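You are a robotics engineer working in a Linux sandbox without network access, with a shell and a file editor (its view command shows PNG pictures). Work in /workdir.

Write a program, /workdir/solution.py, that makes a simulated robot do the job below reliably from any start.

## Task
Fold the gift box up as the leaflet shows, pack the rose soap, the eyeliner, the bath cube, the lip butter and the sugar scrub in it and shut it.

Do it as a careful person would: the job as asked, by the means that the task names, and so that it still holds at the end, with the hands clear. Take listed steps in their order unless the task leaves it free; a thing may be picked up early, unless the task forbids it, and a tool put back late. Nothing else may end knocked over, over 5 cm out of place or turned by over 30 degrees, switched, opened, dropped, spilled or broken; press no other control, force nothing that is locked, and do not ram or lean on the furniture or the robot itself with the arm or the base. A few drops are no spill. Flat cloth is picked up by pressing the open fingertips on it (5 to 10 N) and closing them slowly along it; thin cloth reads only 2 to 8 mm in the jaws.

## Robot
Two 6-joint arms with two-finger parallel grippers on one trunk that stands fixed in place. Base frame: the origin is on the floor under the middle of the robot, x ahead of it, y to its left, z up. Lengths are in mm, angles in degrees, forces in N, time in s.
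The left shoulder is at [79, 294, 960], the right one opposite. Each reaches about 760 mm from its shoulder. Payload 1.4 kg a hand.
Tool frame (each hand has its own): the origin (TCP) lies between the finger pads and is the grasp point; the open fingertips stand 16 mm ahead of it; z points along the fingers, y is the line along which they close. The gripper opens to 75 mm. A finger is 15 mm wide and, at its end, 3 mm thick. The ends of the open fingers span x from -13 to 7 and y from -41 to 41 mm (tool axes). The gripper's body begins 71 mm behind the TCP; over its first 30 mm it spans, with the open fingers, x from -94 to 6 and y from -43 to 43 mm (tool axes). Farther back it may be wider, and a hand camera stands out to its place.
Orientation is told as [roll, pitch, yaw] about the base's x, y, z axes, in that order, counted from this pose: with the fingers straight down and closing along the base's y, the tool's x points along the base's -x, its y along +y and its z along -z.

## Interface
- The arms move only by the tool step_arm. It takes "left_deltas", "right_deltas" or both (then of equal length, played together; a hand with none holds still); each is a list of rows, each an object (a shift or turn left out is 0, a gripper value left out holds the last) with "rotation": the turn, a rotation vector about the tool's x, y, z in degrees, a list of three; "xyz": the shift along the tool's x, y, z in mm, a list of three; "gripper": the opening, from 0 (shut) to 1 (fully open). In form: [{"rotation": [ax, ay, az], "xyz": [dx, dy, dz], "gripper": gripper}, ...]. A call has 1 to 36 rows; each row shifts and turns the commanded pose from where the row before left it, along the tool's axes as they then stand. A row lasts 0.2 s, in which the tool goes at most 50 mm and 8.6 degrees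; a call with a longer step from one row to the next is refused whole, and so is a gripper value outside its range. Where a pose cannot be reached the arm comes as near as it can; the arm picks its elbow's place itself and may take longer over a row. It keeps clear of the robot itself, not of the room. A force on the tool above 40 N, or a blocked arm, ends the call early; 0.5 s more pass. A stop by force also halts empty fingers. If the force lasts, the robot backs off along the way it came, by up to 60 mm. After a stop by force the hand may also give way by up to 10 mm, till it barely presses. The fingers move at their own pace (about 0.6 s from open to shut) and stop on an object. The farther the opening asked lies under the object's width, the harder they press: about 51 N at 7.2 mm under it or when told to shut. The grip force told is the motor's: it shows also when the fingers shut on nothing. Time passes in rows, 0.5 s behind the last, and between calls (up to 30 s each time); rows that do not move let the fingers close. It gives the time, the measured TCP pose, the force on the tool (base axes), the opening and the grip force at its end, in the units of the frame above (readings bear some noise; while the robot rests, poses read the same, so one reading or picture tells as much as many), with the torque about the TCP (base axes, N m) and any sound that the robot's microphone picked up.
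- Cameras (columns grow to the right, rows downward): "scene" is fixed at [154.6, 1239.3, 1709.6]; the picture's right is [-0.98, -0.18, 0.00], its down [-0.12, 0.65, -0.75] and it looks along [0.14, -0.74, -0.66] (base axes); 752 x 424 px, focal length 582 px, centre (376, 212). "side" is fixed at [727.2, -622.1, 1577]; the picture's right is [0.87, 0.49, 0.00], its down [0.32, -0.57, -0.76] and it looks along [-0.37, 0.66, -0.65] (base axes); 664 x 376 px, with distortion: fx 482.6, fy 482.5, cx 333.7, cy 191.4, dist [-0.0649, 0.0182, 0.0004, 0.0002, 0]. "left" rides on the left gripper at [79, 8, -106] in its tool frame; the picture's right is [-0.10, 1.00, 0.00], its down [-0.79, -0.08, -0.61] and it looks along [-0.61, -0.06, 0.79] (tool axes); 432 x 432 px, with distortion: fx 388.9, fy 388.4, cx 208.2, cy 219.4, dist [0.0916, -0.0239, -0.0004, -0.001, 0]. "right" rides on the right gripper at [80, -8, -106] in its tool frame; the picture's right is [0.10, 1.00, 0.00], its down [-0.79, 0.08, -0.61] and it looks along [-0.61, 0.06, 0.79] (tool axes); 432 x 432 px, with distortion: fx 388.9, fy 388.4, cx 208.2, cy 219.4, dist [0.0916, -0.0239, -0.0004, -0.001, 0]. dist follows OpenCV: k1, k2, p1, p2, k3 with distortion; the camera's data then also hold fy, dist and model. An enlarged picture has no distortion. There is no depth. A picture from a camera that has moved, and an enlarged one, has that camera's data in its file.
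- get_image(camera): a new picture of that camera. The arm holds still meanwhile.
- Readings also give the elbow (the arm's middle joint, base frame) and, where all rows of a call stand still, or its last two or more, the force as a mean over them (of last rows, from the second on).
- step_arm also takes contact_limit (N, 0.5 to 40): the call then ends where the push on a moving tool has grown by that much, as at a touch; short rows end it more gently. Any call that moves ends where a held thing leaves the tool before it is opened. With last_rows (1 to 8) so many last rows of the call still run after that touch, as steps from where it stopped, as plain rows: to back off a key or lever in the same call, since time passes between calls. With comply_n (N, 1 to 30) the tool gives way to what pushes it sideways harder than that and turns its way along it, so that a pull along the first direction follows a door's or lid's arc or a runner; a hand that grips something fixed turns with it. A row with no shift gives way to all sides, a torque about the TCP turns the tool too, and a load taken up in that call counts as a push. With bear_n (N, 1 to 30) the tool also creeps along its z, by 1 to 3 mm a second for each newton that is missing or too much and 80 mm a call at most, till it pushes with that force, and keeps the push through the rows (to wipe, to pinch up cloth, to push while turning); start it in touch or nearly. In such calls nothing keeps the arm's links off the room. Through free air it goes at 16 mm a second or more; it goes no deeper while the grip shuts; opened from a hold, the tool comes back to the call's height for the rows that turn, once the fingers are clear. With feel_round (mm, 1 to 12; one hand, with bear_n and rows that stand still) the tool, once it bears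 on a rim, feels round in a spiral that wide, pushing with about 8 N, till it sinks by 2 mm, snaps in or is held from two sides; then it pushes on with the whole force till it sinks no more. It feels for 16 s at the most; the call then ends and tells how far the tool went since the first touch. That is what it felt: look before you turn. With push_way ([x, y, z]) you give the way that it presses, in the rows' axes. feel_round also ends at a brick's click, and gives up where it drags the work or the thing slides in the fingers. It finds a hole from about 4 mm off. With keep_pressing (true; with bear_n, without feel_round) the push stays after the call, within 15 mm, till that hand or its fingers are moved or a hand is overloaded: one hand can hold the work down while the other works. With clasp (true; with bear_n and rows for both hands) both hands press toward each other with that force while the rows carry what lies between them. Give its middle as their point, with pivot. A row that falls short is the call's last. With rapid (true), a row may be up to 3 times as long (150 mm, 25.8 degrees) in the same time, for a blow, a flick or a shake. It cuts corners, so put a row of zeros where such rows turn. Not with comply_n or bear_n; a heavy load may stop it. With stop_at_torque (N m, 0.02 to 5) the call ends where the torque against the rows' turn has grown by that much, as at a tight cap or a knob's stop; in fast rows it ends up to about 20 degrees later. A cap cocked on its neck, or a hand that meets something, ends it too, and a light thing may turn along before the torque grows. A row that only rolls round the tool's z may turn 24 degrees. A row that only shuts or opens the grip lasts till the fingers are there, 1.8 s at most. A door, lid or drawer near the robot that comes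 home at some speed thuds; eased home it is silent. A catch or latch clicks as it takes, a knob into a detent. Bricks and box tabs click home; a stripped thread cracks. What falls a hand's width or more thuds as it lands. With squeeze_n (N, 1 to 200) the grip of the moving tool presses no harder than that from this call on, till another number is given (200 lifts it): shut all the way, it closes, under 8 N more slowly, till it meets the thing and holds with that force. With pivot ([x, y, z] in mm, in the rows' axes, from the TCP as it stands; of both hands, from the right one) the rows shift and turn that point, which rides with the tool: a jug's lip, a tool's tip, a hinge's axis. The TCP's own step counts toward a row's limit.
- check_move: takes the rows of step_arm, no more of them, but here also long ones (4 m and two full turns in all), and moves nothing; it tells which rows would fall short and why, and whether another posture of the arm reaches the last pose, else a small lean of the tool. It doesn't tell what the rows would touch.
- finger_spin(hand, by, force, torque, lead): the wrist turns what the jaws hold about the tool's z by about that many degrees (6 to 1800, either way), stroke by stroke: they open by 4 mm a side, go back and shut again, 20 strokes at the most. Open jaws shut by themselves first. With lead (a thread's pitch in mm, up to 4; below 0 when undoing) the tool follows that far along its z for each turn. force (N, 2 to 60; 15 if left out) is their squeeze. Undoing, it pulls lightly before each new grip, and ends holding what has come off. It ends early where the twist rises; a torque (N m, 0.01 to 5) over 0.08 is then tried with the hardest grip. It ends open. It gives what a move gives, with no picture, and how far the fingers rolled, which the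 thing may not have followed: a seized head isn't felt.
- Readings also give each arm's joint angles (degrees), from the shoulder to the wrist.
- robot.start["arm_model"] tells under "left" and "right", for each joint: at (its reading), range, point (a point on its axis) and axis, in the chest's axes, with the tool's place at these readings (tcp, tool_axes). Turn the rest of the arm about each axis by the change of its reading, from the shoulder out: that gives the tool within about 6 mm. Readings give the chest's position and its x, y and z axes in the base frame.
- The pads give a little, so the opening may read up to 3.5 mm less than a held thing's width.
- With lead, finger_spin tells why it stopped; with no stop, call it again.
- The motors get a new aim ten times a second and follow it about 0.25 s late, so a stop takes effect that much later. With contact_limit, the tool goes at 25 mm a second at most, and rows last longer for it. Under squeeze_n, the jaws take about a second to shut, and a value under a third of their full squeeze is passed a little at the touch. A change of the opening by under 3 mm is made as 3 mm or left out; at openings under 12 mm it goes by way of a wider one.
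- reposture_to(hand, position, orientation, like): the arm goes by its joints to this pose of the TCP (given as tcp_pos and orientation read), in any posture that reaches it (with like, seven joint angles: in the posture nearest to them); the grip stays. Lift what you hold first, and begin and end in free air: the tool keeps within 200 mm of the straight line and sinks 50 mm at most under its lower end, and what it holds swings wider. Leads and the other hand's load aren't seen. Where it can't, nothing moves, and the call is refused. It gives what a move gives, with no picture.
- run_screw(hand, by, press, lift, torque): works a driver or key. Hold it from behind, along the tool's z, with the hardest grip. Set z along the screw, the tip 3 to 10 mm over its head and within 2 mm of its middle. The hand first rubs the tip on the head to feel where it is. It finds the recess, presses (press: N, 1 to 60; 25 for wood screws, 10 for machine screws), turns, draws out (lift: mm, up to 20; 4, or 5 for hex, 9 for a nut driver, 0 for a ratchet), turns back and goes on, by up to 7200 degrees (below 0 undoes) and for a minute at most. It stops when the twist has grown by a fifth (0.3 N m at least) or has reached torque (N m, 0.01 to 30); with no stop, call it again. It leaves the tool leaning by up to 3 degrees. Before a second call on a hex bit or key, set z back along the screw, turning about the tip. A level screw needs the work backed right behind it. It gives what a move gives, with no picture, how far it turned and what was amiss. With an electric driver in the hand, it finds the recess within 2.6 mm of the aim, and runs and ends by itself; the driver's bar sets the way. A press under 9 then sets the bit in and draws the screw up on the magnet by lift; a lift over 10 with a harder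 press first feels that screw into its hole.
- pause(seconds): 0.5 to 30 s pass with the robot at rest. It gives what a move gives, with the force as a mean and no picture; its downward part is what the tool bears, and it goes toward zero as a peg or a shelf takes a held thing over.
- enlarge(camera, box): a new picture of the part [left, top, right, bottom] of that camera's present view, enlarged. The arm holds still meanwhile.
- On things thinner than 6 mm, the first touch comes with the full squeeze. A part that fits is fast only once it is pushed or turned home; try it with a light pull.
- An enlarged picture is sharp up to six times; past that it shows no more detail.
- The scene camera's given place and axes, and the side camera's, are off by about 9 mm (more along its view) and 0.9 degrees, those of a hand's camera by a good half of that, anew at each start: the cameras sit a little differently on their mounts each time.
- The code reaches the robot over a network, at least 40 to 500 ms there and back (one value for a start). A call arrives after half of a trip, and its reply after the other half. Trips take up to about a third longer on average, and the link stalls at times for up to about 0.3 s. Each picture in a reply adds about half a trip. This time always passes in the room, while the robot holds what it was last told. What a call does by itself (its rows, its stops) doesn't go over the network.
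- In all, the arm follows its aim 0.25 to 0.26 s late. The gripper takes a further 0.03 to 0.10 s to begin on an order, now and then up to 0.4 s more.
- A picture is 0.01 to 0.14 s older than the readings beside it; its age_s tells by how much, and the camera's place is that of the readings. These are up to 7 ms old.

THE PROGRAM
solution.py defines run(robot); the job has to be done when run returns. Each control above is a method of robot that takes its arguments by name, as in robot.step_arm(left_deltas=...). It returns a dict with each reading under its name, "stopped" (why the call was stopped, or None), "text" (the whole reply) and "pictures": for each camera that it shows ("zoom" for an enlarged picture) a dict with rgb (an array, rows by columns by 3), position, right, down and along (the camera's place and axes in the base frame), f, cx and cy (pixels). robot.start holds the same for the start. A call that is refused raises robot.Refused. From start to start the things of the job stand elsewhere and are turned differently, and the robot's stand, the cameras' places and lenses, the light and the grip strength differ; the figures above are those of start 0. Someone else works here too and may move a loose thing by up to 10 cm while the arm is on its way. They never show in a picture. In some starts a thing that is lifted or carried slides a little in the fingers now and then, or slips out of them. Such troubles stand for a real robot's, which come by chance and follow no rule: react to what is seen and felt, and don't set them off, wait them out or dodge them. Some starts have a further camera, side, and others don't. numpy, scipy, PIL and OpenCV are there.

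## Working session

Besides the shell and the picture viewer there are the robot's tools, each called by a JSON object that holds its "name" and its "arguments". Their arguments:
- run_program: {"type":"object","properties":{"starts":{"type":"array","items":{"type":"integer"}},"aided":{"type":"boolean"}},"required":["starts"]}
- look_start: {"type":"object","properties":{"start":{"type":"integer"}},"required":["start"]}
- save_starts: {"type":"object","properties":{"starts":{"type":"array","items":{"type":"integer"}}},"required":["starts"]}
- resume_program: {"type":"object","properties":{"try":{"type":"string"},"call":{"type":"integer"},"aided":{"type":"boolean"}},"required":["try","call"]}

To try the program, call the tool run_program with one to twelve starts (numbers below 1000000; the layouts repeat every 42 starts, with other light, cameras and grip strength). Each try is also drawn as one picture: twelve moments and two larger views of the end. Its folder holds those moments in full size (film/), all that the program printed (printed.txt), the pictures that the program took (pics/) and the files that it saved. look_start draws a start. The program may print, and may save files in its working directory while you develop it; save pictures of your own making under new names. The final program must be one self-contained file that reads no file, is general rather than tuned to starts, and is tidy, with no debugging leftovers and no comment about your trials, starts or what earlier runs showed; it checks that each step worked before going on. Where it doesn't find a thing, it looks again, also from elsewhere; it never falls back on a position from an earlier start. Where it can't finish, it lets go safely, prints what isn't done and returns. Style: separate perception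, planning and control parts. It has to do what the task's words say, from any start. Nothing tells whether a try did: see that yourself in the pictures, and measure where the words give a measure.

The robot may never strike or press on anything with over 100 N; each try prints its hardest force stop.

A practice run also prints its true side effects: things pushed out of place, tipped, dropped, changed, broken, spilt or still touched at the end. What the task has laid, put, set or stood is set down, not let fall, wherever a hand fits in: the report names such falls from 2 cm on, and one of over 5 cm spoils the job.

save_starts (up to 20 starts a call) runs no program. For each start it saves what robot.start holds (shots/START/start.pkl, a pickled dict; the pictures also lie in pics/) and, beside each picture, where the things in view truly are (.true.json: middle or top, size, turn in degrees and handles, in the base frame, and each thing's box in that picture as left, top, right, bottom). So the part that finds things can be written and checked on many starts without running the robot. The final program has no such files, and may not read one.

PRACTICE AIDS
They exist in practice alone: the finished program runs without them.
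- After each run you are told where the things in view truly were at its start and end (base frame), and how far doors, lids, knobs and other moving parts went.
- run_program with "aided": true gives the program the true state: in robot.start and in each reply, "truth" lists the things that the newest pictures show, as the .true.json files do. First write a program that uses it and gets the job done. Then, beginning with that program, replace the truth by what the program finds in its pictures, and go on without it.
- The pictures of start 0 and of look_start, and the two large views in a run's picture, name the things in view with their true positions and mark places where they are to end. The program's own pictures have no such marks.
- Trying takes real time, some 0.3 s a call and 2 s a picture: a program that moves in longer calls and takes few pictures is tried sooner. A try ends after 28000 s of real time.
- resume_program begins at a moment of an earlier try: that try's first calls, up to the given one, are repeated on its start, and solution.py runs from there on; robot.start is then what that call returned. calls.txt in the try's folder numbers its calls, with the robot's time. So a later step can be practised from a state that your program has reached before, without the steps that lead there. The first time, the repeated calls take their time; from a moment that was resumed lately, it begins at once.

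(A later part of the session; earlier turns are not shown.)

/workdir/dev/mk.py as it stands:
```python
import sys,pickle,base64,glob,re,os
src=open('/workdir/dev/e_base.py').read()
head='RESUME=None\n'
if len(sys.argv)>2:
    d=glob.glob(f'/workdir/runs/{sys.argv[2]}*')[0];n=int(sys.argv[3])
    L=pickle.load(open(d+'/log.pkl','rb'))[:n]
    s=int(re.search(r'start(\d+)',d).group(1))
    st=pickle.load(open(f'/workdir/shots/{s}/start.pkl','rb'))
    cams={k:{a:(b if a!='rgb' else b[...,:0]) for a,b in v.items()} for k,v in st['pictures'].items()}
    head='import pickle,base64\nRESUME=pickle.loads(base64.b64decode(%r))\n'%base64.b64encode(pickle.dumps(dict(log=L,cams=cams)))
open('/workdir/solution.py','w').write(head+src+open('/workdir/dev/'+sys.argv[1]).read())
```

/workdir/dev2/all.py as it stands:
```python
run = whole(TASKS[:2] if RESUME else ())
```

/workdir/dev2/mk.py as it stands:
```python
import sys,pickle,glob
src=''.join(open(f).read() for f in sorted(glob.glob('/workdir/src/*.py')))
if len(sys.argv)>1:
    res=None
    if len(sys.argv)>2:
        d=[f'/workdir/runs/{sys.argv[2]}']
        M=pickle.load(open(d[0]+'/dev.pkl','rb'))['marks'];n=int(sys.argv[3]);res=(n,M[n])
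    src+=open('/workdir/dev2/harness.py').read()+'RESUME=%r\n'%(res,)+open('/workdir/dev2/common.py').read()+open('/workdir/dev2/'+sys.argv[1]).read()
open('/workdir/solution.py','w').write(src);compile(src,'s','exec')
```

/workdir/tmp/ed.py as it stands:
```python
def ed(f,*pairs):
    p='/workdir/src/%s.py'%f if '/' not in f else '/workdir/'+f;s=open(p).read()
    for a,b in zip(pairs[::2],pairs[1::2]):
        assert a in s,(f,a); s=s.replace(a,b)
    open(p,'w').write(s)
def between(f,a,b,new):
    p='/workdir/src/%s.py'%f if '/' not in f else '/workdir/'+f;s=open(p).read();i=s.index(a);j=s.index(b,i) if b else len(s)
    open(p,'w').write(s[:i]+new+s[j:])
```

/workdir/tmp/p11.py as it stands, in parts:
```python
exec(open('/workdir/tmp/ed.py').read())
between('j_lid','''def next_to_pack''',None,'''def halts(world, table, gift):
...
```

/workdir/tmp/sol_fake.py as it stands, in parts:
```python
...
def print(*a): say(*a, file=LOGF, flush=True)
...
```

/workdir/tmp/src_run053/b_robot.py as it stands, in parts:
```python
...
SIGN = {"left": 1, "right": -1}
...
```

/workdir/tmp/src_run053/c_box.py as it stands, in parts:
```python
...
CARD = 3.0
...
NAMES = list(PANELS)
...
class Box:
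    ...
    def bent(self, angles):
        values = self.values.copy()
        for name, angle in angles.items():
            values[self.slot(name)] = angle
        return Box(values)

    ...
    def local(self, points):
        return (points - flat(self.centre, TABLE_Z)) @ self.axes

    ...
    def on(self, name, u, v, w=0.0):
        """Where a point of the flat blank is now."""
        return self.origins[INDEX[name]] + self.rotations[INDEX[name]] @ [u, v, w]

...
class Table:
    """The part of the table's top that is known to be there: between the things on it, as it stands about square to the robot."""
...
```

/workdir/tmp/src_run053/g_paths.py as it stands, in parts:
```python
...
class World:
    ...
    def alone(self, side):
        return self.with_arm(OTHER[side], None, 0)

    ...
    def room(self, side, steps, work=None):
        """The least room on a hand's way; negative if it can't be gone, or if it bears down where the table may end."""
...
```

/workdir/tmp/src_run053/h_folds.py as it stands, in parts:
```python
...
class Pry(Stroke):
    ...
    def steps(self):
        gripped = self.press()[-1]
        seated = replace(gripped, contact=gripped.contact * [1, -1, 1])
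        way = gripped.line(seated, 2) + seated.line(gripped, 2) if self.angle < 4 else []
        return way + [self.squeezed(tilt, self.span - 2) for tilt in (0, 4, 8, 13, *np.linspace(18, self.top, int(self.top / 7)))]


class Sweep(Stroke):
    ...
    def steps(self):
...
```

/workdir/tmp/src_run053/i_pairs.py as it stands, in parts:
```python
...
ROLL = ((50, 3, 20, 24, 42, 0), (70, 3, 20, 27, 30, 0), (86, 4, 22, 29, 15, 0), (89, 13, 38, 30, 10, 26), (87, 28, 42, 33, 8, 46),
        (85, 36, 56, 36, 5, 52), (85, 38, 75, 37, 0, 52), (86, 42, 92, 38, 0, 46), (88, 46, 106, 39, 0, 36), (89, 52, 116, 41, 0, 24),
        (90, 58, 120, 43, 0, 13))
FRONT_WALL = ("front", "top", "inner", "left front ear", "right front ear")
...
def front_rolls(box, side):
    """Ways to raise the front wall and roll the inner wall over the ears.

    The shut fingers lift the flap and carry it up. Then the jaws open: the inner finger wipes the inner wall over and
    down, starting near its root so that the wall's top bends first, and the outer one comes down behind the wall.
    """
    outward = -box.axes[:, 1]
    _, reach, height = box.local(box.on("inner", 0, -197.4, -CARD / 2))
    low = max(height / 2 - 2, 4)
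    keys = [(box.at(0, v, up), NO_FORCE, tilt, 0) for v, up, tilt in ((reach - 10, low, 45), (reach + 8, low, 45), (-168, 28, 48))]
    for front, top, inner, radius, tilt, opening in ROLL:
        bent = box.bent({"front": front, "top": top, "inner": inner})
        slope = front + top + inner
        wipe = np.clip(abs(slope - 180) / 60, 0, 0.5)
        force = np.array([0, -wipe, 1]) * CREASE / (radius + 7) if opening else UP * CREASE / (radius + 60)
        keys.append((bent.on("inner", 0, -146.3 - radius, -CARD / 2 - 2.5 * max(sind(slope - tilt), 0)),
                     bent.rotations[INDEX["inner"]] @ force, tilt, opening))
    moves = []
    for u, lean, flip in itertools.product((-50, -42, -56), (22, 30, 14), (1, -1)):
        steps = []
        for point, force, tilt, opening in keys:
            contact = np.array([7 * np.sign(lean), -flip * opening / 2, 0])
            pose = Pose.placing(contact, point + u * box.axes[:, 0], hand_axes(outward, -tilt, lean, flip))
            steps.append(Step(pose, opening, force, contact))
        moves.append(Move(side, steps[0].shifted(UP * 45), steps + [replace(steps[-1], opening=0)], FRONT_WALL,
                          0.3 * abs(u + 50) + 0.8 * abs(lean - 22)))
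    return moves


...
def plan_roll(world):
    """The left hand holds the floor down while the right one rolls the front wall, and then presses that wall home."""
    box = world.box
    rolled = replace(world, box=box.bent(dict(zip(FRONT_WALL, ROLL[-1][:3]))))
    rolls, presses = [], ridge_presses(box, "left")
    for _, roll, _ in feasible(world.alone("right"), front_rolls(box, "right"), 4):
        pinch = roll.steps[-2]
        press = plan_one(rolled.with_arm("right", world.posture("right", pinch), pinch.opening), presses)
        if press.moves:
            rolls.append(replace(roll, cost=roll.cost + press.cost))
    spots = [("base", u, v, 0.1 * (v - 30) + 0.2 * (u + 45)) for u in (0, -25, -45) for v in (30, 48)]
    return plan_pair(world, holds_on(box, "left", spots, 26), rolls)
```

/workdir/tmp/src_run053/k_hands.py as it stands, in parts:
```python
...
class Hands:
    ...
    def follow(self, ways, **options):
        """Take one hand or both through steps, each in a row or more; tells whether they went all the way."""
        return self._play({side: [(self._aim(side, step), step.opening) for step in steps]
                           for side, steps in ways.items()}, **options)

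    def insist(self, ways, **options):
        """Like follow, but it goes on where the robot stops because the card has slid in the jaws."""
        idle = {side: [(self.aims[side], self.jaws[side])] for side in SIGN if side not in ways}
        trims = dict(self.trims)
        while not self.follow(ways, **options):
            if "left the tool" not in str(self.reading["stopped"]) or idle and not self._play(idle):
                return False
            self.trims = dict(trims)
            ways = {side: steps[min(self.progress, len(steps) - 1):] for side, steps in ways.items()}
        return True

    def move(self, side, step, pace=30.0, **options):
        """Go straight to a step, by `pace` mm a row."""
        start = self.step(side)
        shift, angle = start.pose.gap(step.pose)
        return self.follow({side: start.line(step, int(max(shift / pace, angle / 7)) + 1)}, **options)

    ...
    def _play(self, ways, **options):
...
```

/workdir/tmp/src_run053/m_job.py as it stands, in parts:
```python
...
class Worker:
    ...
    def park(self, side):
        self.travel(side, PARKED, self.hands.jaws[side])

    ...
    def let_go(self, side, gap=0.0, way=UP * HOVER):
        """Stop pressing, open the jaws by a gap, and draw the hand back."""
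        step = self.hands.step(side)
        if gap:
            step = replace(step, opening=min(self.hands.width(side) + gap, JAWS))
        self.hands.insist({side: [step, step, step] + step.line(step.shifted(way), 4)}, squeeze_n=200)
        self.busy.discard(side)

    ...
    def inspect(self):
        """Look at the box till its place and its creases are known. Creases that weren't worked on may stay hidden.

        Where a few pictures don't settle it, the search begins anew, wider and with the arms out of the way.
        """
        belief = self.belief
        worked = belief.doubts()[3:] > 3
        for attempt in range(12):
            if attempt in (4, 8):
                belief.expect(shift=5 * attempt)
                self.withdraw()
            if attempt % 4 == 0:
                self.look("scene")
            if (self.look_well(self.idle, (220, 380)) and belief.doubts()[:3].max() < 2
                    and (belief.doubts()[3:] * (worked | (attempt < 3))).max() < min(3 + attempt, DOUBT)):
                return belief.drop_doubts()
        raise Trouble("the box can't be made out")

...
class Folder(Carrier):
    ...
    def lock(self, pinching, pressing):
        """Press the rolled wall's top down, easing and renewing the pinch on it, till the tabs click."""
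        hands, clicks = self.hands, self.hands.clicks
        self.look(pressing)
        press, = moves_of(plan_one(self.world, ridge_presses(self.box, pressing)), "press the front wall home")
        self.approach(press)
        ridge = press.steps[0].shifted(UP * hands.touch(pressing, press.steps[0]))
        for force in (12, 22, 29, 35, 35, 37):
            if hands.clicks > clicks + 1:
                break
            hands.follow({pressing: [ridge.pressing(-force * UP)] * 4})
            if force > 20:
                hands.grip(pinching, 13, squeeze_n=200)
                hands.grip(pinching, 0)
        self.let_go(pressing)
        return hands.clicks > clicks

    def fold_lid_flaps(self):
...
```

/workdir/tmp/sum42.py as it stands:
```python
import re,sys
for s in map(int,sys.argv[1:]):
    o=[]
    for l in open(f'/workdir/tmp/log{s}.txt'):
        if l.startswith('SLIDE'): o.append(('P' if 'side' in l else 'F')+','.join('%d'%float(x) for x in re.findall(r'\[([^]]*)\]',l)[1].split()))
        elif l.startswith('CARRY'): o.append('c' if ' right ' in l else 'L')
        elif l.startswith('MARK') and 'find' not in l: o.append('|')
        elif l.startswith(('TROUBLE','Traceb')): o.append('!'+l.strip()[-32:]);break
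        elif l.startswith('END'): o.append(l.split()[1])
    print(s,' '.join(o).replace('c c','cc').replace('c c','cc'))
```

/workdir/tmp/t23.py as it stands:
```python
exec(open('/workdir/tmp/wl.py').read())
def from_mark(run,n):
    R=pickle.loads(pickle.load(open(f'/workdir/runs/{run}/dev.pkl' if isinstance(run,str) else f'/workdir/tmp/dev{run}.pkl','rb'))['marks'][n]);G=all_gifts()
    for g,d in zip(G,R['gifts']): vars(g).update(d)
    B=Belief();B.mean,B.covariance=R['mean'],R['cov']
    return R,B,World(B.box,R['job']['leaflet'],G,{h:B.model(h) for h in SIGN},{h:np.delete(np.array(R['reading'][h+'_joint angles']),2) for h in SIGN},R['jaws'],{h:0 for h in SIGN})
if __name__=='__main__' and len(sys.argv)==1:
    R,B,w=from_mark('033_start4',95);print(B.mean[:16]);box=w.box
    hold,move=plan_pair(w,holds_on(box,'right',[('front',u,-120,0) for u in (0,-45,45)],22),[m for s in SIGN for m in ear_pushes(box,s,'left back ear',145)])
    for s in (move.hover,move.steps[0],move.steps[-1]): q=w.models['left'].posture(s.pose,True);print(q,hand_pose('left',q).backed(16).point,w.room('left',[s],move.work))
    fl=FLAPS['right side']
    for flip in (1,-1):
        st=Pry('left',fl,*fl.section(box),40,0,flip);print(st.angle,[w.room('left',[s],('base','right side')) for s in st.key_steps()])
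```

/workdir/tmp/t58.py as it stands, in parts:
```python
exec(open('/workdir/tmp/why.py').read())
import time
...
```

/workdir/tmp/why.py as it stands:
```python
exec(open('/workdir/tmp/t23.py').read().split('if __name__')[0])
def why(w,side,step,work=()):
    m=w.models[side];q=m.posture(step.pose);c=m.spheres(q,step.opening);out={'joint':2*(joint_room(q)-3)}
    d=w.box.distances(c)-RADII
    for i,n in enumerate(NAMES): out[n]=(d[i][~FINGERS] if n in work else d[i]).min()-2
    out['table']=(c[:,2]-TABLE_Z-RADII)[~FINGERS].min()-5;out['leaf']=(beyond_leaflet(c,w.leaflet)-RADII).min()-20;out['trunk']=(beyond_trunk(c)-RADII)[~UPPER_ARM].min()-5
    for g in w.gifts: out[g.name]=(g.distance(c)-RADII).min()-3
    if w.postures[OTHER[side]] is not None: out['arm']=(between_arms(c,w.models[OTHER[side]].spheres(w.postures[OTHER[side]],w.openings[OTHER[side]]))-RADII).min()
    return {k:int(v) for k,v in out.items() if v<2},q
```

```bash
cd /workdir; sed -n 186,228p runs/053_start48/log.txt | cut -c1-220; sed -n 1,140p src/c_box.py
```

```text
MARK fold_ears 265 t458 wall1035 cpu27 392,140,1 inn=20 lbe=82 lfe=90 ls=81 rfe=83 rs=74
PLAN 265 0s Sweep ls a82 in52 top25 lean0 K2.1
  look #268 left 0.79 [ 1.5 -4.9 -0.3] 
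  move #269 t470 l [-68.7   1.4  11.8] tilt0.3 F [-1  0  1] w75.0/75 g0 | 392,140,1 lbe=82 lfe=90 ls=81 rbe=87 rfe=83 rs=74
  touch #274 t474 l [-65.8   0.7   4.7] tilt-0.0 F [-1 -2 11] w74.8/75 g0 | 392,140,1 lbe=82 lfe=90 ls=81 rbe=87 rfe=83 rs=74
  insist #276 t478 l [-65.2   0.2  18.2] tilt26.6 F [-4  2 11] w57.6/57 g2 | 393,139,1 lbe=82 lfe=90 ls=92 rbe=86 rfe=83 rs=74
  insist #278 t484 l [-66.3  -0.2  78.4] tilt0.6 F [ 1 -2  0] w75.0/75 g0 | 394,140,1 lbe=82 lfe=90 ls=84 rbe=86 rfe=83 rs=74
  look #279 scene 0.98 [ 1.5 -5.3 -0.2] 
  look #281 left 0.87 [ 1.7 -4.8 -0.2] 
SEEN n2 395,135,0 inn=20 lbe=83 lfe=90 ls=85 rbe=87 rfe=83 rs=75
  mark 281
PLAN 281 0s Sweep rs a75 in52 top25 lean0 K1.4
  look #283 left 0.79 [ 2.  -5.1 -0.2] 
  move #284 t494 l [67.1 -0.2 14.5] tilt0.2 F [0 0 1] w75.0/75 g0 | 394,140,1 lbe=82 lfe=90 ls=84 rbe=86 rfe=83 rs=74
  touch #289 t499 l [70.  -1.1  5.6] tilt0.3 F [ 2  2 10] w74.8/75 g0 | 394,140,1 lbe=82 lfe=90 ls=84 rbe=86 rfe=83 rs=74
  insist #291 t503 l [63.   1.6 19.3] tilt26.4 F [ 2 -1  6] w56.4/57 g2 | 388,141,1 lbe=82 lfe=90 ls=84 rbe=86 rfe=83 rs=92
  insist #293 t509 l [65.3 -2.6 78.7] tilt0.4 F [-4  0  0] w75.0/75 g0 | 386,141,1 lbe=82 lfe=90 ls=84 rbe=86 rfe=83 rs=82
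  look #294 scene 0.96 [ 1.7 -4.9 -0.2] 
  look #296 right 0.88 [ 2.  -4.8 -0.2] 
SEEN n2 387,136,0 inn=20 lbe=83 lfe=90 ls=85 rbe=87 rfe=83 rs=82
  mark 296
PLAN 296 1s l at [-51  48   4] z [-0.3  0.  -1. ] x [-1.   0.   0.3] c9 | r at [ -43 -206   10] z [ 0.5  0.6 -0.6] x [-0.9  0.4 -0.4] c8
  move #298 t521 l [-55.2  49.7  15.9] tilt0.2 F [-2  0  1] w0.0/0 g41 | 386,141,1 inn=20 lbe=82 lfe=90 ls=84 rbe=86 rfe=83
  touch #301 t524 l [-52.5  47.9   7. ] tilt-0.1 F [ 1  0 11] w0.0/0 g42 | 386,141,1 inn=20 lbe=82 lfe=90 ls=84 rbe=86 rfe=83
  insist #302 t525 l [-53.1  48.5   7.7] tilt0.1 F [ 0  1 25] w0.0/0 g41 | 386,141,1 inn=20 lbe=82 lfe=90 ls=84 rbe=86 rfe=83
  insist #306 t533 r [ -42.9 -189.9    8.5] tilt-44.9 F [-2 -1  0] w0.0/0 g38 | 386,141,1 inn=21 lbe=82 lfe=90 ls=84 rbe=86 rs=82
  insist #307 t534 r [ -41.3 -173.7   27.4] tilt-47.3 F [ 1 -3  2] w0.0/0 g38 | 386,141,1 fro=4 inn=36 lbe=82 lfe=90 ls=84 rbe=86 rs=82 top=7
  insist #308 t536 r [ -43.6 -138.6   69.5] tilt-41.9 F [ 0 -3 -2] w0.0/0 g37 | 386,141,1 fro=40 inn=36 lbe=82 lfe=90 ls=84 rbe=86 rfe=83 top=8
  insist #309 t537 r [ -42.  -112.1   85. ] tilt-30.2 F [ 1 -3  0] w0.0/0 g38 | 386,141,1 fro=62 inn=34 lbe=82 lfe=90 ls=84 rbe=86 rfe=83 top=7
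  insist #310 t538 r [-41.7 -83.5  89.4] tilt-15.4 F [-1 -4  1] w0.0/0 g38 | 386,141,1 fro=81 inn=34 lbe=82 lfe=90 ls=84 rbe=86 rfe=88 top=7
  insist #311 t540 r [-43.4 -71.4  81. ] tilt-12.1 F [-2 -5  2] w25.8/26 g0 | 386,141,1 fro=91 inn=43 lbe=82 lfe=94 ls=84 rbe=86 rfe=92 top=12
  insist #312 t541 r [-43.5 -70.7  75.1] tilt-10.6 F [-1 -1  4] w46.4/46 g0 | 386,141,1 fro=91 inn=53 lbe=82 lfe=100 ls=84 rbe=86 rfe=95 top=15
  insist #313 t542 r [-42.  -69.   63.6] tilt-7.0 F [0 0 4] w52.0/52 g0 | 386,141,1 fro=91 inn=72 lbe=82 lfe=94 ls=84 rbe=86 rfe=92 top=15
  insist #314 t544 r [-41.6 -71.1  51.6] tilt-1.9 F [-2 -3  7] w52.0/52 g0 | 386,141,1 fro=91 inn=94 lbe=82 lfe=93 ls=84 rbe=86 rfe=92 top=14
  insist #315 t546 r [-41.  -68.9  44.2] tilt-1.8 F [-4 -4 15] w46.2/46 g0 | 386,141,1 fro=91 inn=102 lbe=82 lfe=93 ls=84 rbe=86 rfe=91 top=16
  STOP 316 stopped in row 4 (right hand): the held thing left the tool; the commanded pose is now the []
  insist #316 t549 r [-36.5 -70.   32.5] tilt-2.4 F [0 0 0] w34.8/35 g6 | 387,143,1 fro=90 inn=114 lbe=82 lfe=90 ls=85 rbe=86 rfe=90 top=23
  STOP 317 stopped in row 1 (right hand): the held thing left the tool; the commanded pose is now the []
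TROUBLE 317 the right hand was stopped
  insist #318 t552 l [-44.3  46.2  76.1] tilt-0.2 F [-1  0  0] w0.0/0 g41 | 387,143,1 fro=90 inn=117 lbe=82 lfe=90 ls=85 rbe=86 rfe=90 top=21
  insist #319 t554 r [-56.  -75.2 102.4] tilt-2.4 F [ 0  0 -3] w59.2/59 g0 | 386,160,0 fro=51 inn=67 lbe=82 lfe=89 ls=84 rbe=86 rs=82 top=9
  look #322 scene 0.98 [ 2.4 -5.2  0. ] 
  look #324 left 0.82 [ 2.  -4.9 -0. ] top+21


# ======================================================================================
# Models: the box
# ======================================================================================
# The flat blank has the axes u (to the box's right) and v (to its back); w is across the card.

CARD = 3.0
FLOOR_Z = TABLE_Z + CARD


@dataclass(frozen=True, eq=False)
class Panel:
    """A convex panel. Its first side is the crease to its parent; `cut` lists its cut edges as polylines."""
    parent: str
    hinge: tuple
    outward: tuple
    outline: tuple
    cut: tuple

    def mirrored(self, parent):
        def flip(points):
            return tuple((-u, v) for u, v in points)
        return Panel(parent, *flip((self.hinge, self.outward)), flip(self.outline), tuple(map(flip, self.cut)))


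def _panels():
    def both(*lines):
        return lines + tuple(tuple((-u, v) for u, v in line) for line in lines)

    def trapezium(a, b):
        return ((-a[0], a[1]), a, b, (-b[0], b[1]))

    def ear(s):
        rim = ((132.7, 84.6 * s), (132.7, 123.5 * s), (122.4, 143.5 * s), (84.4, 143.5 * s), (84.4, 84.6 * s))
        return Panel("right side", (108.0, 83.2 * s), (0, s), ((84.4, 83.2 * s), (132.7, 83.2 * s)) + rim[1:-1], (rim,))

    wing = ((77.6, 145.7), (85.9, 147.7), (94.7, 153.3), (104.6, 164.0), (113.3, 177.8), (122.2, 195.8),
            (122.2, 278.6), (77.6, 296.3))
    right = {
        "side": Panel("base", (81.5, 0.0), (1, 0), ((81.5, -84.6), (81.5, 84.6), (134.6, 84.6), (134.6, -84.6)),
                      (((134.6, -84.6), (134.6, 84.6)),)),
        "front ear": ear(-1), "back ear": ear(1),
        "wing": Panel("lid", (76.8, 237.0), (1, 0), wing[-1:] + wing[:-1], (wing,))}
    panels = {
        "base": Panel(None, (0.0, 0.0), (0, 1), trapezium((81.5, -86.5), (81.5, 86.5)), ()),
        "front": Panel("base", (0.0, -86.5), (0, -1), trapezium((82.8, -86.5), (82.8, -141.0)),
                       both(((82.8, -88.0), (82.8, -141.0)))),
        "top": Panel("front", (0.0, -139.5), (0, -1), trapezium((79.0, -139.5), (79.0, -146.3)), ()),
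        "inner": Panel("top", (0.0, -146.3), (0, -1), trapezium((79.0, -146.3), (76.0, -197.4)),
                       both(((79.0, -146.3), (76.0, -197.4), (63.0, -197.4)), ((60.1, -200.5), (29.5, -200.5)))
                       + (((26.0, -197.4), (-26.0, -197.4)),)),
        "back": Panel("base", (0.0, 86.5), (0, 1), trapezium((81.7, 86.5), (81.7, 139.8)),
                      both(((81.7, 88.0), (81.7, 139.8)))),
        "lid": Panel("back", (0.0, 139.5), (0, 1), trapezium((77.4, 139.5), (77.4, 302.4)), ()),
        "tuck": Panel("lid", (0.0, 302.4), (0, 1), trapezium((72.1, 302.4), (60.5, 347.3)),
                      (((72.1, 304.0), (60.5, 347.3), (-60.5, 347.3), (-72.1, 304.0)),))}
    for name, panel in right.items():
        panels["right " + name] = panel
        panels["left " + name] = panel.mirrored(panel.parent.replace("right", "left"))
    return panels


PANELS = _panels()
NAMES = list(PANELS)
INDEX = {name: i for i, name in enumerate(NAMES)}
SLOTS = [((s * 26.8, -81.7), (s * 62.5, -81.7), (s * 62.5, -78.0), (s * 26.8, -78.0)) for s in (1, -1)]
_PLANES = [polygon_planes(panel.outline) for panel in PANELS.values()]
SIDE_NORMALS = np.array([np.resize(n, (8, 2)) for n, _ in _PLANES])
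SIDE_OFFSETS = np.array([np.resize(d, 8) for _, d in _PLANES])


class Box:
    """The box's state: x, y and yaw of its base, then the angle of each crease."""

    def __init__(self, values):
        self.values = np.array(values, float)
        self.axes = turn(UP * self.values[2])
        self.centre = flat(self.values, TABLE_Z + CARD / 2)
        rotations, origins = [self.axes], [self.centre]
        for name, angle in zip(NAMES[1:], self.values[3:]):
            panel = PANELS[name]
            rotation, origin = rotations[INDEX[panel.parent]], origins[INDEX[panel.parent]]
            hinge = flat(panel.hinge)
            bent = rotation @ turn([panel.outward[1] * angle, -panel.outward[0] * angle, 0])
            rotations.append(bent)
            origins.append(origin + (rotation - bent) @ hinge)
        self.rotations, self.origins = np.array(rotations), np.array(origins)

    @classmethod
    def blank(cls, x, y, yaw):
        return cls([x, y, yaw] + [0] * (len(NAMES) - 1))

    @staticmethod
    def slot(name):
        return 2 + INDEX[name]

    def __getitem__(self, name):
        return self.values[self.slot(name)]

    @property
    def place(self):
        return self.values[:3]

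    def moved(self, place):
        return Box(np.concatenate([place, self.values[3:]]))

    def bent(self, angles):
        values = self.values.copy()
        for name, angle in angles.items():
            values[self.slot(name)] = angle
        return Box(values)

    def at(self, u, v, height=0.0):
        """A point in the base's axes, at a height over the table."""
        return flat(self.centre + self.axes @ [u, v, 0], TABLE_Z + height)

    def local(self, points):
        return (points - flat(self.centre, TABLE_Z)) @ self.axes

    def level(self, place):
        """What a thing at a place lies on: the box's floor or the table."""
        return FLOOR_Z if np.abs(self.local(flat(place))[:2]).max() < 80 else TABLE_Z

    def on(self, name, u, v, w=0.0):
        """Where a point of the flat blank is now."""
        return self.origins[INDEX[name]] + self.rotations[INDEX[name]] @ [u, v, w]

    def carry(self, owners, points):
        return self.origins[owners] + np.einsum("nij,nj->ni", self.rotations[owners], points)

    def in_panels(self, points):
        """Points in the axes of each panel: panels x 3 x points."""
        return self.rotations.transpose(0, 2, 1) @ (np.ascontiguousarray(points.T) - self.origins[..., None])

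    @staticmethod
    def beyond_outline(local):
        """How far points, given for each panel, lie outside its outline."""
        return (SIDE_NORMALS @ local[:, :2] - SIDE_OFFSETS[..., None]).max(1)
```

```bash
cd /workdir; cat > tmp/t80.py <<'EOF'
exec(open('/workdir/tmp/why.py').read())
R,B,w=from_mark('053_start48',343)
T=Table.__new__(Table);T.reaches=R['table'];w=replace(w,table=T)
for ang in ({}, dict(top=9,inner=67,front=51)):
    w2=replace(w,box=w.box.bent(ang))
    print(ang,[ (n,round(w2.box[n])) for n in NAMES[1:]])
    box=w2.box
    print('edge',box.local(box.on("inner", 0, -197.4, -CARD / 2)))
    for m in front_rolls(box,'right')[:6]:
        print(m.cost, m.room(w2.alone('right')))
        for i,s in enumerate(m.steps+[m.hover]):
            o,q=why(w2.alone('right'),'right',s,m.work)
            if o: print('   ',i,o)
    print(plan_roll(w2).cost)
EOF
python3 tmp/t80.py
```

```text
{} [('front', 53), ('top', 31), ('inner', 43), ('back', 0), ('lid', -1), ('tuck', 0), ('right side', 82), ('left side', 85), ('right front ear', 84), ('left front ear', 89), ('right back ear', 87), ('left back ear', 82), ('right wing', 0), ('left wing', 0)]
edge [ -0.  -89.9  92.5]
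0.0 -66.78122326100481
    0 {'joint': -66}
    1 {'joint': -60}
    2 {'joint': -98}
    3 {'joint': -77}
    4 {'joint': -60}
    5 {'joint': -43}
    6 {'joint': -38}
    7 {'joint': -37}
    8 {'joint': -34}
    9 {'joint': -30}
    10 {'joint': -30}
    11 {'joint': -31, 'inner': -3}
    12 {'joint': -31, 'inner': -10}
    13 {'joint': -31, 'inner': -14}
    14 {'joint': -31, 'inner': -14}
    15 {'joint': -66}
0.0 -8.469501501276781
    13 {'inner': -3}
    14 {'inner': -8}
6.4 -90.33434029766437
    0 {'joint': -90}
    1 {'joint': -83}
    2 {'joint': -123}
    3 {'joint': -99}
    4 {'joint': -76}
    5 {'joint': -54}
    6 {'joint': -49}
    7 {'joint': -47}
    8 {'joint': -44}
    9 {'joint': -39}
    10 {'joint': -39, 'inner': -9}
    11 {'joint': -39, 'inner': -18}
    12 {'joint': -40, 'inner': -21}
    13 {'joint': -40, 'inner': -20}
    14 {'joint': -40, 'inner': -20}
    15 {'joint': -90}
6.4 -10.216481933895142
    12 {'inner': 1}
    13 {'inner': -5}
    14 {'inner': -10}
6.4 -46.365733447870696
    0 {'joint': -46}
    1 {'joint': -40}
    2 {'joint': -74}
    3 {'joint': -57}
    4 {'joint': -45}
    5 {'joint': -32}
    6 {'joint': -28}
    7 {'joint': -28}
    8 {'joint': -25}
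    9 {'joint': -22}
    10 {'joint': -23}
    11 {'joint': -23}
    12 {'joint': -23}
    13 {'joint': -23, 'inner': -2}
    14 {'joint': -23, 'inner': -7}
    15 {'joint': -46}
6.4 -7.600928995572188
    13 {'inner': -2}
    14 {'inner': -7}
inf
{'top': 9, 'inner': 67, 'front': 51} [('front', 51), ('top', 9), ('inner', 67), ('back', 0), ('lid', -1), ('tuck', 0), ('right side', 82), ('left side', 85), ('right front ear', 84), ('left front ear', 89), ('right back ear', 87), ('left back ear', 82), ('right wing', 0), ('left wing', 0)]
edge [ -0.  -93.7  90.3]
0.0 -68.18797742323261
    0 {'joint': -68}
    1 {'joint': -61}
    2 {'joint': -98}
    3 {'joint': -77}
    4 {'joint': -60}
    5 {'joint': -43}
    6 {'joint': -38}
    7 {'joint': -37}
    8 {'joint': -34}
    9 {'joint': -30}
    10 {'joint': -30}
    11 {'joint': -31, 'inner': 0}
    12 {'joint': -31, 'inner': -7}
    13 {'joint': -31, 'inner': -11}
    14 {'joint': -31, 'inner': -11}
    15 {'joint': -68}
0.0 -9.780357408748676
    12 {'inner': 1}
    13 {'inner': -4}
    14 {'inner': -9}
6.4 -91.79900183473654
    0 {'joint': -91}
    1 {'joint': -84}
    2 {'joint': -123}
    3 {'joint': -99}
    4 {'joint': -76}
    5 {'joint': -54}
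    6 {'joint': -49}
    7 {'joint': -47}
    8 {'joint': -44}
    9 {'joint': -39}
    10 {'joint': -39, 'inner': -5}
    11 {'joint': -39, 'inner': -13}
    12 {'joint': -40, 'inner': -19}
    13 {'joint': -40, 'inner': -18}
    14 {'joint': -40, 'inner': -18}
    15 {'joint': -91}
6.4 -11.860617269395112
    12 {'inner': 0}
    13 {'inner': -6}
    14 {'inner': -11}
6.4 -47.61037977765284
    0 {'joint': -47}
    1 {'joint': -41}
    2 {'joint': -74}
    3 {'joint': -57}
    4 {'joint': -45}
    5 {'joint': -32}
    6 {'joint': -28}
    7 {'joint': -28}
    8 {'joint': -25}
    9 {'joint': -22}
    10 {'joint': -23}
    11 {'joint': -23}
    12 {'joint': -23}
    13 {'joint': -23, 'inner': -4}
    14 {'joint': -23, 'inner': -8}
    15 {'joint': -47}
6.4 -8.526104320567203
    13 {'inner': -4}
    14 {'inner': -8}
inf
```

```bash
cd /workdir; cat tmp/ed.py; cat > tmp/e100.py <<'EOF'
exec(open('/workdir/tmp/ed.py').read())
ed('k_hands','''        while not self.follow(ways, **options):
            if "left the tool" not in str(self.reading["stopped"]) or idle and not self._play(idle):
                return False
            self.trims = dict(trims)
            ways = {side: steps[min(self.progress, len(steps) - 1):] for side, steps in ways.items()}
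        return True
''','''        for attempt in range(12):
            if not (attempt and idle) or self._play(idle):
                self.trims = dict(trims)
                if self.follow(ways, **options):
                    return True
                ways = {side: steps[min(self.progress, len(steps) - 1):] for side, steps in ways.items()}
            if "left the tool" not in str(self.reading["stopped"]):
                break
        return False
''')
ed('i_pairs','''    low = max(height / 2 - 2, 4)
''','''    reach, low = min(reach, -176), np.clip(height / 2 - 2, 4, 28)
''','''    box = world.box
    rolled = replace(world, box=box.bent(dict(zip(FRONT_WALL, ROLL[-1][:3]))))
''','''    box = world.box
    world, rolled = (replace(world, box=box.bent(dict(zip(FRONT_WALL, angles)))) for angles in ((0, 0, 20), ROLL[-1][:3]))
''')
ed('m_job','''        self.let_go(pressing)
        return hands.clicks''','''        self.let_go(pressing)
        self.park(pressing)
        return hands.clicks''')
EOF
python3 tmp/e100.py; python3 dev2/mk.py; python3 tmp/t80.py | grep -v joint; grep -n "progress" src/*.py
```

```text
def ed(f,*pairs):
    p='/workdir/src/%s.py'%f if '/' not in f else '/workdir/'+f;s=open(p).read()
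    for a,b in zip(pairs[::2],pairs[1::2]):
        assert a in s,(f,a); s=s.replace(a,b)
    open(p,'w').write(s)
def between(f,a,b,new):
    p='/workdir/src/%s.py'%f if '/' not in f else '/workdir/'+f;s=open(p).read();i=s.index(a);j=s.index(b,i) if b else len(s)
    open(p,'w').write(s[:i]+new+s[j:])
{} [('front', 53), ('top', 31), ('inner', 43), ('back', 0), ('lid', -1), ('tuck', 0), ('right side', 82), ('left side', 85), ('right front ear', 84), ('left front ear', 89), ('right back ear', 87), ('left back ear', 82), ('right wing', 0), ('left wing', 0)]
edge [ -0.  -89.9  92.5]
0.0 -103.83614206402603
0.0 -8.469501501276781
    13 {'inner': -3}
    14 {'inner': -8}
6.4 -126.24574038741213
6.4 -10.216481933895142
    12 {'inner': 1}
    13 {'inner': -5}
    14 {'inner': -10}
6.4 -81.24879291174818
6.4 -7.600928995572188
    13 {'inner': -2}
    14 {'inner': -7}
26.45314548102977
{'top': 9, 'inner': 67, 'front': 51} [('front', 51), ('top', 9), ('inner', 67), ('back', 0), ('lid', -1), ('tuck', 0), ('right side', 82), ('left side', 85), ('right front ear', 84), ('left front ear', 89), ('right back ear', 87), ('left back ear', 82), ('right wing', 0), ('left wing', 0)]
edge [ -0.  -93.7  90.3]
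0.0 -103.83614206402603
0.0 -9.780357408748676
    12 {'inner': 1}
    13 {'inner': -4}
    14 {'inner': -9}
6.4 -126.24574038741213
6.4 -11.860617269395112
    12 {'inner': 0}
    13 {'inner': -6}
    14 {'inner': -11}
6.4 -81.24879291174818
6.4 -8.526104320567203
    13 {'inner': -4}
    14 {'inner': -8}
26.45314548102977
src/k_hands.py:19:        self.progress, self.clicks = 0, 0
src/k_hands.py:78:                ways = {side: steps[min(self.progress, len(steps) - 1):] for side, steps in ways.items()}
src/k_hands.py:150:                self.progress = np.searchsorted(ends, first + int(row[1]) if row else ends[-1])
src/m_job.py:255:                steps, place, level = steps[hands.progress::-1] + [shut], grip.place, gift.level
```

```bash
cd /workdir; cat > tmp/e101.py <<'EOF'
exec(open('/workdir/tmp/ed.py').read())
between('k_hands','    def insist(','    def move(','''    def insist(self, ways, **options):
        """Like follow, but it goes on where the robot stops because the card has slid in the jaws."""
        idle = {side: [(self.aims[side], self.jaws[side])] for side in SIGN if side not in ways}
        trims, done = dict(self.trims), 0
        for attempt in range(12):
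            if not (attempt and idle) or self._play(idle):
                self.trims = dict(trims)
                if self.follow({side: steps[min(done, len(steps) - 1):] for side, steps in ways.items()}, **options):
                    return True
                done += self.progress
            if "left the tool" not in str(self.reading["stopped"]):
                break
        self.progress = done
        return False

''')
EOF
python3 tmp/e101.py; python3 dev2/mk.py; pgrep -f fake.py; timeout 550 python3 tmp/fake.py 6 q | tail -5; python3 dev2/mk.py all.py 053_start48 343
```

```text
9457
10188
10225Traceback (most recent call last):
  File "/workdir/tmp/fake.py", line 39, in <module>
    G['hook'](G['Carrier'],'carry',after=lambda*a:setattr(R,'floor',0))
    ~^^^^^^^^
KeyError: 'hook'
```

```bash
cd /workdir; sed -n 140,240p src/c_box.py; cat src/f_things.py
```

```text
    def distances(self, points):
        """Distance of points to each panel: panels x points."""
        local = self.in_panels(points)
        return np.sqrt(np.maximum(self.beyond_outline(local), 0)**2 + local[:, 2]**2) - CARD / 2

    def crossings(self, eye, points):
        """Where the rays from `eye` through points meet each panel, in mm behind the points (inf: not at all)."""
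        start = self.in_panels(eye[None])
        way = self.in_panels(points) - start
        share = -start[:, 2] / np.where(np.abs(way[:, 2]) < 1e-6, 1e-6, way[:, 2])
        hit = (self.beyond_outline(start + way * share[:, None]) < 0) & (share > 0)
        return np.where(hit, (share - 1) * np.linalg.norm(points - eye, axis=1), np.inf)

    def corners(self, names=NAMES):
        return np.vstack([self.origins[INDEX[name]] + PANELS[name].outline @ self.rotations[INDEX[name], :, :2].T for name in names])


# ======================================================================================
# Models: the other things on the table
# ======================================================================================

LEAFLET_SLOPE = np.array([cosd(60), 0.0, sind(60)])
LEAFLET = np.array([TABLE_Z * UP + s * 203 * Y + h * 293 * LEAFLET_SLOPE for s, h in ((-1, 0), (1, 0), (1, 1), (-1, 1))])


def beyond_leaflet(points, place):
    """Distance to the wedge that the leaflet's stand fills."""
    local = (points - flat(place, TABLE_Z)) @ turn(UP * place[2])
    depth, width, _ = LEAFLET[2]
    return np.max([local @ cross(LEAFLET_SLOPE, Y), local[..., 0] - depth - 15, np.abs(local[..., 1]) - width], 0)


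@dataclass(eq=False)
class Gift:
    """A gift: its size and range of hues (none for black), and once it is found its place (x, y, yaw) and level."""
    name: str
    size: tuple
    round: bool
    hues: tuple
    place: np.ndarray = None
    level: float = TABLE_Z
    set_down: bool = False

    @property
    def radius(self):
        return self.size[0] / 2 if self.round else np.hypot(*self.size[:2]) / 2

    @property
    def period(self):
        return 90 if self.size[0] == self.size[1] else 180

    @property
    def middle(self):
        return flat(self.place, self.level + self.size[2] / 2)

    def found(self, place, level):
        """Take a new place; of the turns that look alike, the one nearest to the last is kept."""
        if self.place is not None:
            place = flat(place, self.place[2] + (0 if self.round else wrap(place[2] - self.place[2], self.period)))
        self.place, self.level = place, level

    def rim(self):
        """Points around its foot and the outward directions there, in its own axes."""
        if self.round:
            outward = np.array([heading(angle) for angle in range(0, 360, 15)])
            return outward * self.radius, outward
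        outward = np.repeat([X, Y, -X, -Y], 6, 0)
        along = np.cross(UP, outward) * np.tile(np.linspace(-0.8, 0.8, 6), 4)[:, None]
        return (outward + along) * self.size / 2, outward

    def top(self, places):
        """Points around its top and in the middle, when it lies on the table at each of some places."""
        return put(np.r_[self.rim()[0], [[0, 0, 0]]] + UP * (TABLE_Z + self.size[2]), places)

    def distance(self, points):
        local = (points - flat(self.place, self.level)) @ turn(UP * self.place[2])
        if self.round:
            local = np.stack([np.hypot(local[..., 0], local[..., 1]), 0 * local[..., 0], local[..., 2]], -1)
        high = np.multiply(self.size, [0.5, 0.5, 1])
        return beyond_box(local, high * [-1, -1, 0], high)


def all_gifts():
    return [Gift("rose soap", (60, 40, 20), False, (305, 361)), Gift("eyeliner", (75, 20, 18), False, None),
            Gift("bath cube", (38, 38, 20), False, (85, 200)), Gift("lip butter", (38, 38, 19), True, (33, 70)),
            Gift("sugar scrub", (42, 42, 20), True, (200, 232))]


class Table:
    """The part of the table's top that is known to be there: between the things on it, as it stands about square to the robot."""
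    DIRECTIONS = np.array([heading(side + skew) for side in range(0, 360, 90) for skew in (-8, 0, 8)])

    def __init__(self, box, leaflet, gifts):
        points = np.vstack([box.corners(["base"]), box.at(0, 220), put(LEAFLET, leaflet), [gift.middle for gift in gifts]])
        self.reaches = (points @ self.DIRECTIONS.T).max(0)

    def beyond(self, points):
        return (points @ self.DIRECTIONS.T - self.reaches).max(-1)


# ======================================================================================
# Perception: the leaflet and the gifts
# ======================================================================================

def find_leaflet(view, camera):
    """Place of the leaflet's lower edge, and how well it was found."""
    image = np.log(view.rgb.min(2) + 20)
    place, score = np.array([700.0, 200, 0]), 0
    for inset, reach, step in ((25, (225, 400, 45), (25, 25, 7.5)), (10, (32, 32, 9), (8, 8, 3)), (5, (9, 9, 3), (3, 3, 1))):
        places = grid(place, reach, step)
        scores = outline_scores(view, camera, image, *rim_points(LEAFLET, inset), places, 0.35)
        place, score = places[scores.argmax()], scores.max()
    return place, score


def likeness(view, gift):
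    """An image that is about 1 higher on a gift than around it. Black is darker or less red than wood and card."""
    if gift.hues is None:
        return np.log(view.rgb + 10) @ np.float32([-2, 0, 1]) / 0.4
    hue, saturation, value = np.moveaxis(cv2.cvtColor(view.rgb / 255, cv2.COLOR_RGB2HSV), -1, 0)
    half = np.ptp(gift.hues) / 2
    return between(wrap(hue - np.mean(gift.hues)), -half, half, 8) * saturation * value / (value + 0.06) / 0.14


def open_to_view(view, camera, box, leaflet):
    """The pixels that are not hidden by the robot, the leaflet or the raised parts of the box."""
    free = view.free.copy()
    for corners in [put(LEAFLET, leaflet)] + [box.corners([name]) for name in NAMES]:
        if corners[:, 2].max() > TABLE_Z + 25 and camera.depth(corners).min() > 10:
            corners[:, 2] = np.maximum(corners[:, 2], TABLE_Z + 22)
            cv2.fillConvexPoly(free, cv2.convexHull(camera.project(corners).astype(np.int32)), 0)
    return free


def gift_scores(gift, level, camera, image, free, places, inset):
    """How well the outline of a gift shows at each of some places, on opposite sides alike: at most 1.

    The image holds the likeness and the three colours. Mainly a gift's top shows its colour, as its sides mirror what
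    it lies on; where glare hides that colour, any change of colour counts in part.
    """
    top, outward = (put(points, places) for points in gift.rim())
    outward[..., :2] -= places[:, None, :2]
    top[..., 2] = level + gift.size[2]
    outline = top - UP * gift.size[2] * (((top - camera.position) * outward).sum(-1, keepdims=True) < 0)
    outside = camera.project(outline + inset * outward)
    changes = np.array([sample_image(image, camera.project(rim - inset * outward)) for rim in (top, outline)]) - sample_image(image, outside)
    steps = np.maximum(np.tanh(1.5 * changes[..., 0]), 0.6 * np.tanh(3 * np.abs(changes[..., 1:]).max(-1) - 0.3))
    steps = np.average(steps, 0, (0.85, 0.15) if level > TABLE_Z or gift.hues is None else (0.6, 0.4))
    steps = np.where(camera.shows(outside) & (sample_image(free, outside) > 0.99), steps, 0.3)
    return 0.7 * np.minimum(steps, np.roll(steps, steps.shape[1] // 2, 1)).mean(1) + 0.3 * steps.mean(1)


def lettering(view, camera, gift, place, level):
    """How plainly light letters show on a black gift's top, which tells it from a shadow or a gap: 0 to 1."""
    middle = put(grid((0, 0, level + gift.size[2]), (22, 3, 0), (1, 1, 1)), place)
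    tones = np.log(sample_image(view.tone, camera.project(middle)) + 10)
    return np.interp(np.ptp(np.percentile(tones, (30, 95))), (0.1, 0.3), (0, 1))


def find_gift(view, camera, gift, world):
    """Where a gift most likely lies in a picture: how well it shows there, its place and its level.

    It counts in a place's favour if the gift last lay there.
    """
    image = np.dstack([likeness(view, gift), np.log(view.rgb + 10)]).astype(np.float32)
    free, others = open_to_view(view, camera, world.box, world.leaflet), world.without(gift)
    cells = np.stack(np.meshgrid(np.arange(130, 860, 5.0), np.arange(-520, 520, 5.0), [TABLE_Z + 12]), -1)[:, :, 0]
    pixels = camera.project(cells)
    seen = camera.shows(pixels) * (camera.depth(cells) > 40) * sample_image(free, pixels)
    values = sample_image(cv2.blur(image[..., 0], (5, 5)), pixels)
    near, around = (ndimage.gaussian_filter(values * seen, size) / (ndimage.gaussian_filter(seen, size) + 1e-6)
                    for size in (gift.size[1] / 15, gift.size[1] / 5 + 2))
    blobs = (near - around) * seen
    peaks = (blobs == ndimage.maximum_filter(blobs, 9)) & (blobs > 0.15)
    best = 0.0, None, TABLE_Z
    for cell in cells[peaks][np.argsort(-blobs[peaks])[:4 if gift.hues else 12]]:
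        place, level, pixel = flat(cell), world.box.level(cell), camera.depth(cell) / camera.focal[0]
        for inset, reach, step, sweep, turning in ((4, 0.45 * gift.size[0], 4, 90, 10), (2.5, 6, 2, 12, 4), (1.8, 2.1, 0.7, 4, 1)):
            places = grid(place, (reach, reach, 0 if gift.round else sweep), (step, step, turning))
            scores = gift_scores(gift, level, camera, image, free, places, max(inset, 1.6 * pixel))
            weights = np.exp(100 * (scores - scores.max())) * (np.abs(places[:, 2] - places[scores.argmax(), 2]) < 25)
            place = weights @ places / weights.sum()
            level = world.box.level(place)
            if scores.max() < 0.4:
                break
        score = scores.max() * (1 if gift.hues else 0.65 + 0.35 * lettering(view, camera, gift, place, level))
        if gift.place is not None and np.linalg.norm((place - gift.place)[:2]) < 15:
            score += 0.2
        if score > best[0] and others.beyond_things(flat(place, level + 18)) > 6:
            best = score, place, level
    return best
```

```bash
cd /workdir; ps aux | grep -E "fake|all42" | grep -v grep | cut -c1-150; cat tmp/fake.py; cat tmp/all42.sh; python3 tmp/sum42.py 29 30 31 32 33 34 35 36 37 38 39 40 41
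```

```text
agent     9454  0.0  0.1   5260  4224 ?        S    07:15   0:00 bash tmp/all42.sh 39 33 1 2 14 19 23 37 0 3 4 5 6 7 8 9 10 11 12 13 15 16 17 18 20 21
agent     9457  0.0  0.0   3660  2416 ?        S    07:15   0:00 xargs -P2 -I{} python3 tmp/fake.py {} q
# dry run with a perfect fake robot (no pictures of use)
import sys,runpy,pickle,numpy as np,os,json,glob
os.chdir('/workdir/tmp')
G=runpy.run_path(os.environ.get('SOL','/workdir/solution.py'));G=G['Hands'].__init__.__globals__
s=int(sys.argv[1]);st=pickle.load(open(f'/workdir/shots/{s}/start.pkl','rb'))
T={}
for f in glob.glob(f'/workdir/shots/{s}/pics/*.true.json'):
    for t in json.load(open(f))['things']: T[t['name']]=t
st['truth']=list(T.values())
class R:
    Refused=RuntimeError
    def __init__(s):
        s.start=st;s.r={k:v for k,v in st.items() if k not in('pictures','truth')};s.r['stopped']=None;s.r['text']=''
        if G.get('RESUME'): s.r.update(pickle.loads(G['RESUME'][1])['reading']);s.start=dict(s.r)
        s.p={h:G['hand_pose'](h,np.delete(np.array(s.r[h+'_joint angles']),2)).backed(16) for h in('left','right')}
    def step_arm(s,**k):
        for h in s.p:
            rows=k.get(h+'_deltas',[]);assert len(rows)<=36
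            for r in rows:
                p=s.p[h];s.p[h]=G['Pose'](p.at(np.array(r['xyz'])),p.axes@G['turn'](r.get('rotation',[0,0,0])))
                if 'gripper' in r: s.r[h+'_width']=max(75*r['gripper'],R.floor)
                q=G['solve_joints'](h,s.p[h].backed(-16));s.r[h+'_joint angles']=list(np.insert(q,2,0))
                if G['joint_room'](q)<0: print('LIMIT',q)
        s.r['time']+=.2*max(len(k.get(h+'_deltas',[])) for h in s.p)+.7;return dict(s.r)
    def get_image(s,camera): return dict(s.r,pictures={camera:st['pictures'][camera]})
    def enlarge(s,camera,box): return dict(s.r,pictures={'zoom':st['pictures'][camera]})
    def pause(s,seconds): return dict(s.r)
def _look(job,name,reach=0):
    B=job.belief;n=G['BOX_VALUES'];B.covariance[:n]=0;B.covariance[:,:n]=0;B.loosen(np.arange(n),np.ones(n)*.5);return .9
G['Worker'].look=_look;G['RESCUE']=False;G['fresh']=lambda:{}
def _sight(job,g,view):
    if g.place is not None: return 1,g.place,g.level
    t=T[g.name];return 1,np.array([*t['centre'][:2],t['yaw']])+np.r_[(job.box.place-G['tplace']())[:2],0],740.
G['Carrier'].sight=_sight
_r=G['Carrier'].reach_for
def _rf(job,*a):
    p=_r(job,*a);R.floor=p[0].width;return p
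G['Carrier'].reach_for=_rf;R.floor=0
G['hook'](G['Carrier'],'carry',after=lambda*a:setattr(R,'floor',0))
def _ck(h,*a): h.clicks+=1
G['hook'](G['Hands'],'grip',after=_ck)
if len(sys.argv)>2: G['Worker'].look_well=lambda job,*a:_look(job,0)
G['LOGF']=open('/workdir/tmp/log%d.txt'%s,'w')
G['dump']=lambda:pickle.dump(dict(marks=G['DEV']['marks']),open('/workdir/tmp/dev%d.pkl'%s,'wb'))
G['run'](R())
cd /workdir; for s in "$@"; do echo $s; done | OMP_NUM_THREADS=1 xargs -P2 -I{} python3 tmp/fake.py {} q >/dev/null 2>&1
29 | c P415,135,20 | L | | c P375,90,10 | L L ccc | | t852
30 | P355,135,-10 P415,135,0 | | P415,90,-10 P395,135,0 P395,45,-10 | | L ccccc | | t849
31 P415,180,0 | cc P355,135,-10 P395,180,10 | | P395,135,0 | P375,90,10 | cccc L | | t888
32 | | c P395,135,0 | P415,90,0 | P375,90,10 | L ccc
33 | c P435,90,-10 | c | | P435,0,10 | cc L c L cc | | t888
34 |
35 | P395,180,0 cc P375,90,-10 P415,135,0 | | | P375,90,10 | c L ccccc | | t879
36 | c P415,90,-10 | c | | P455,-45,0 | ccccc | | t833
37 P435,225,0 | c P415,90,-20 | P435,180,-10 | | c P415,0,10 | ccccc L | | t881
38 
39 | ccc P335,180,-20 c P395,180,10 | | | P375,90,10 | c L cccc | | t910
40 
41 
```

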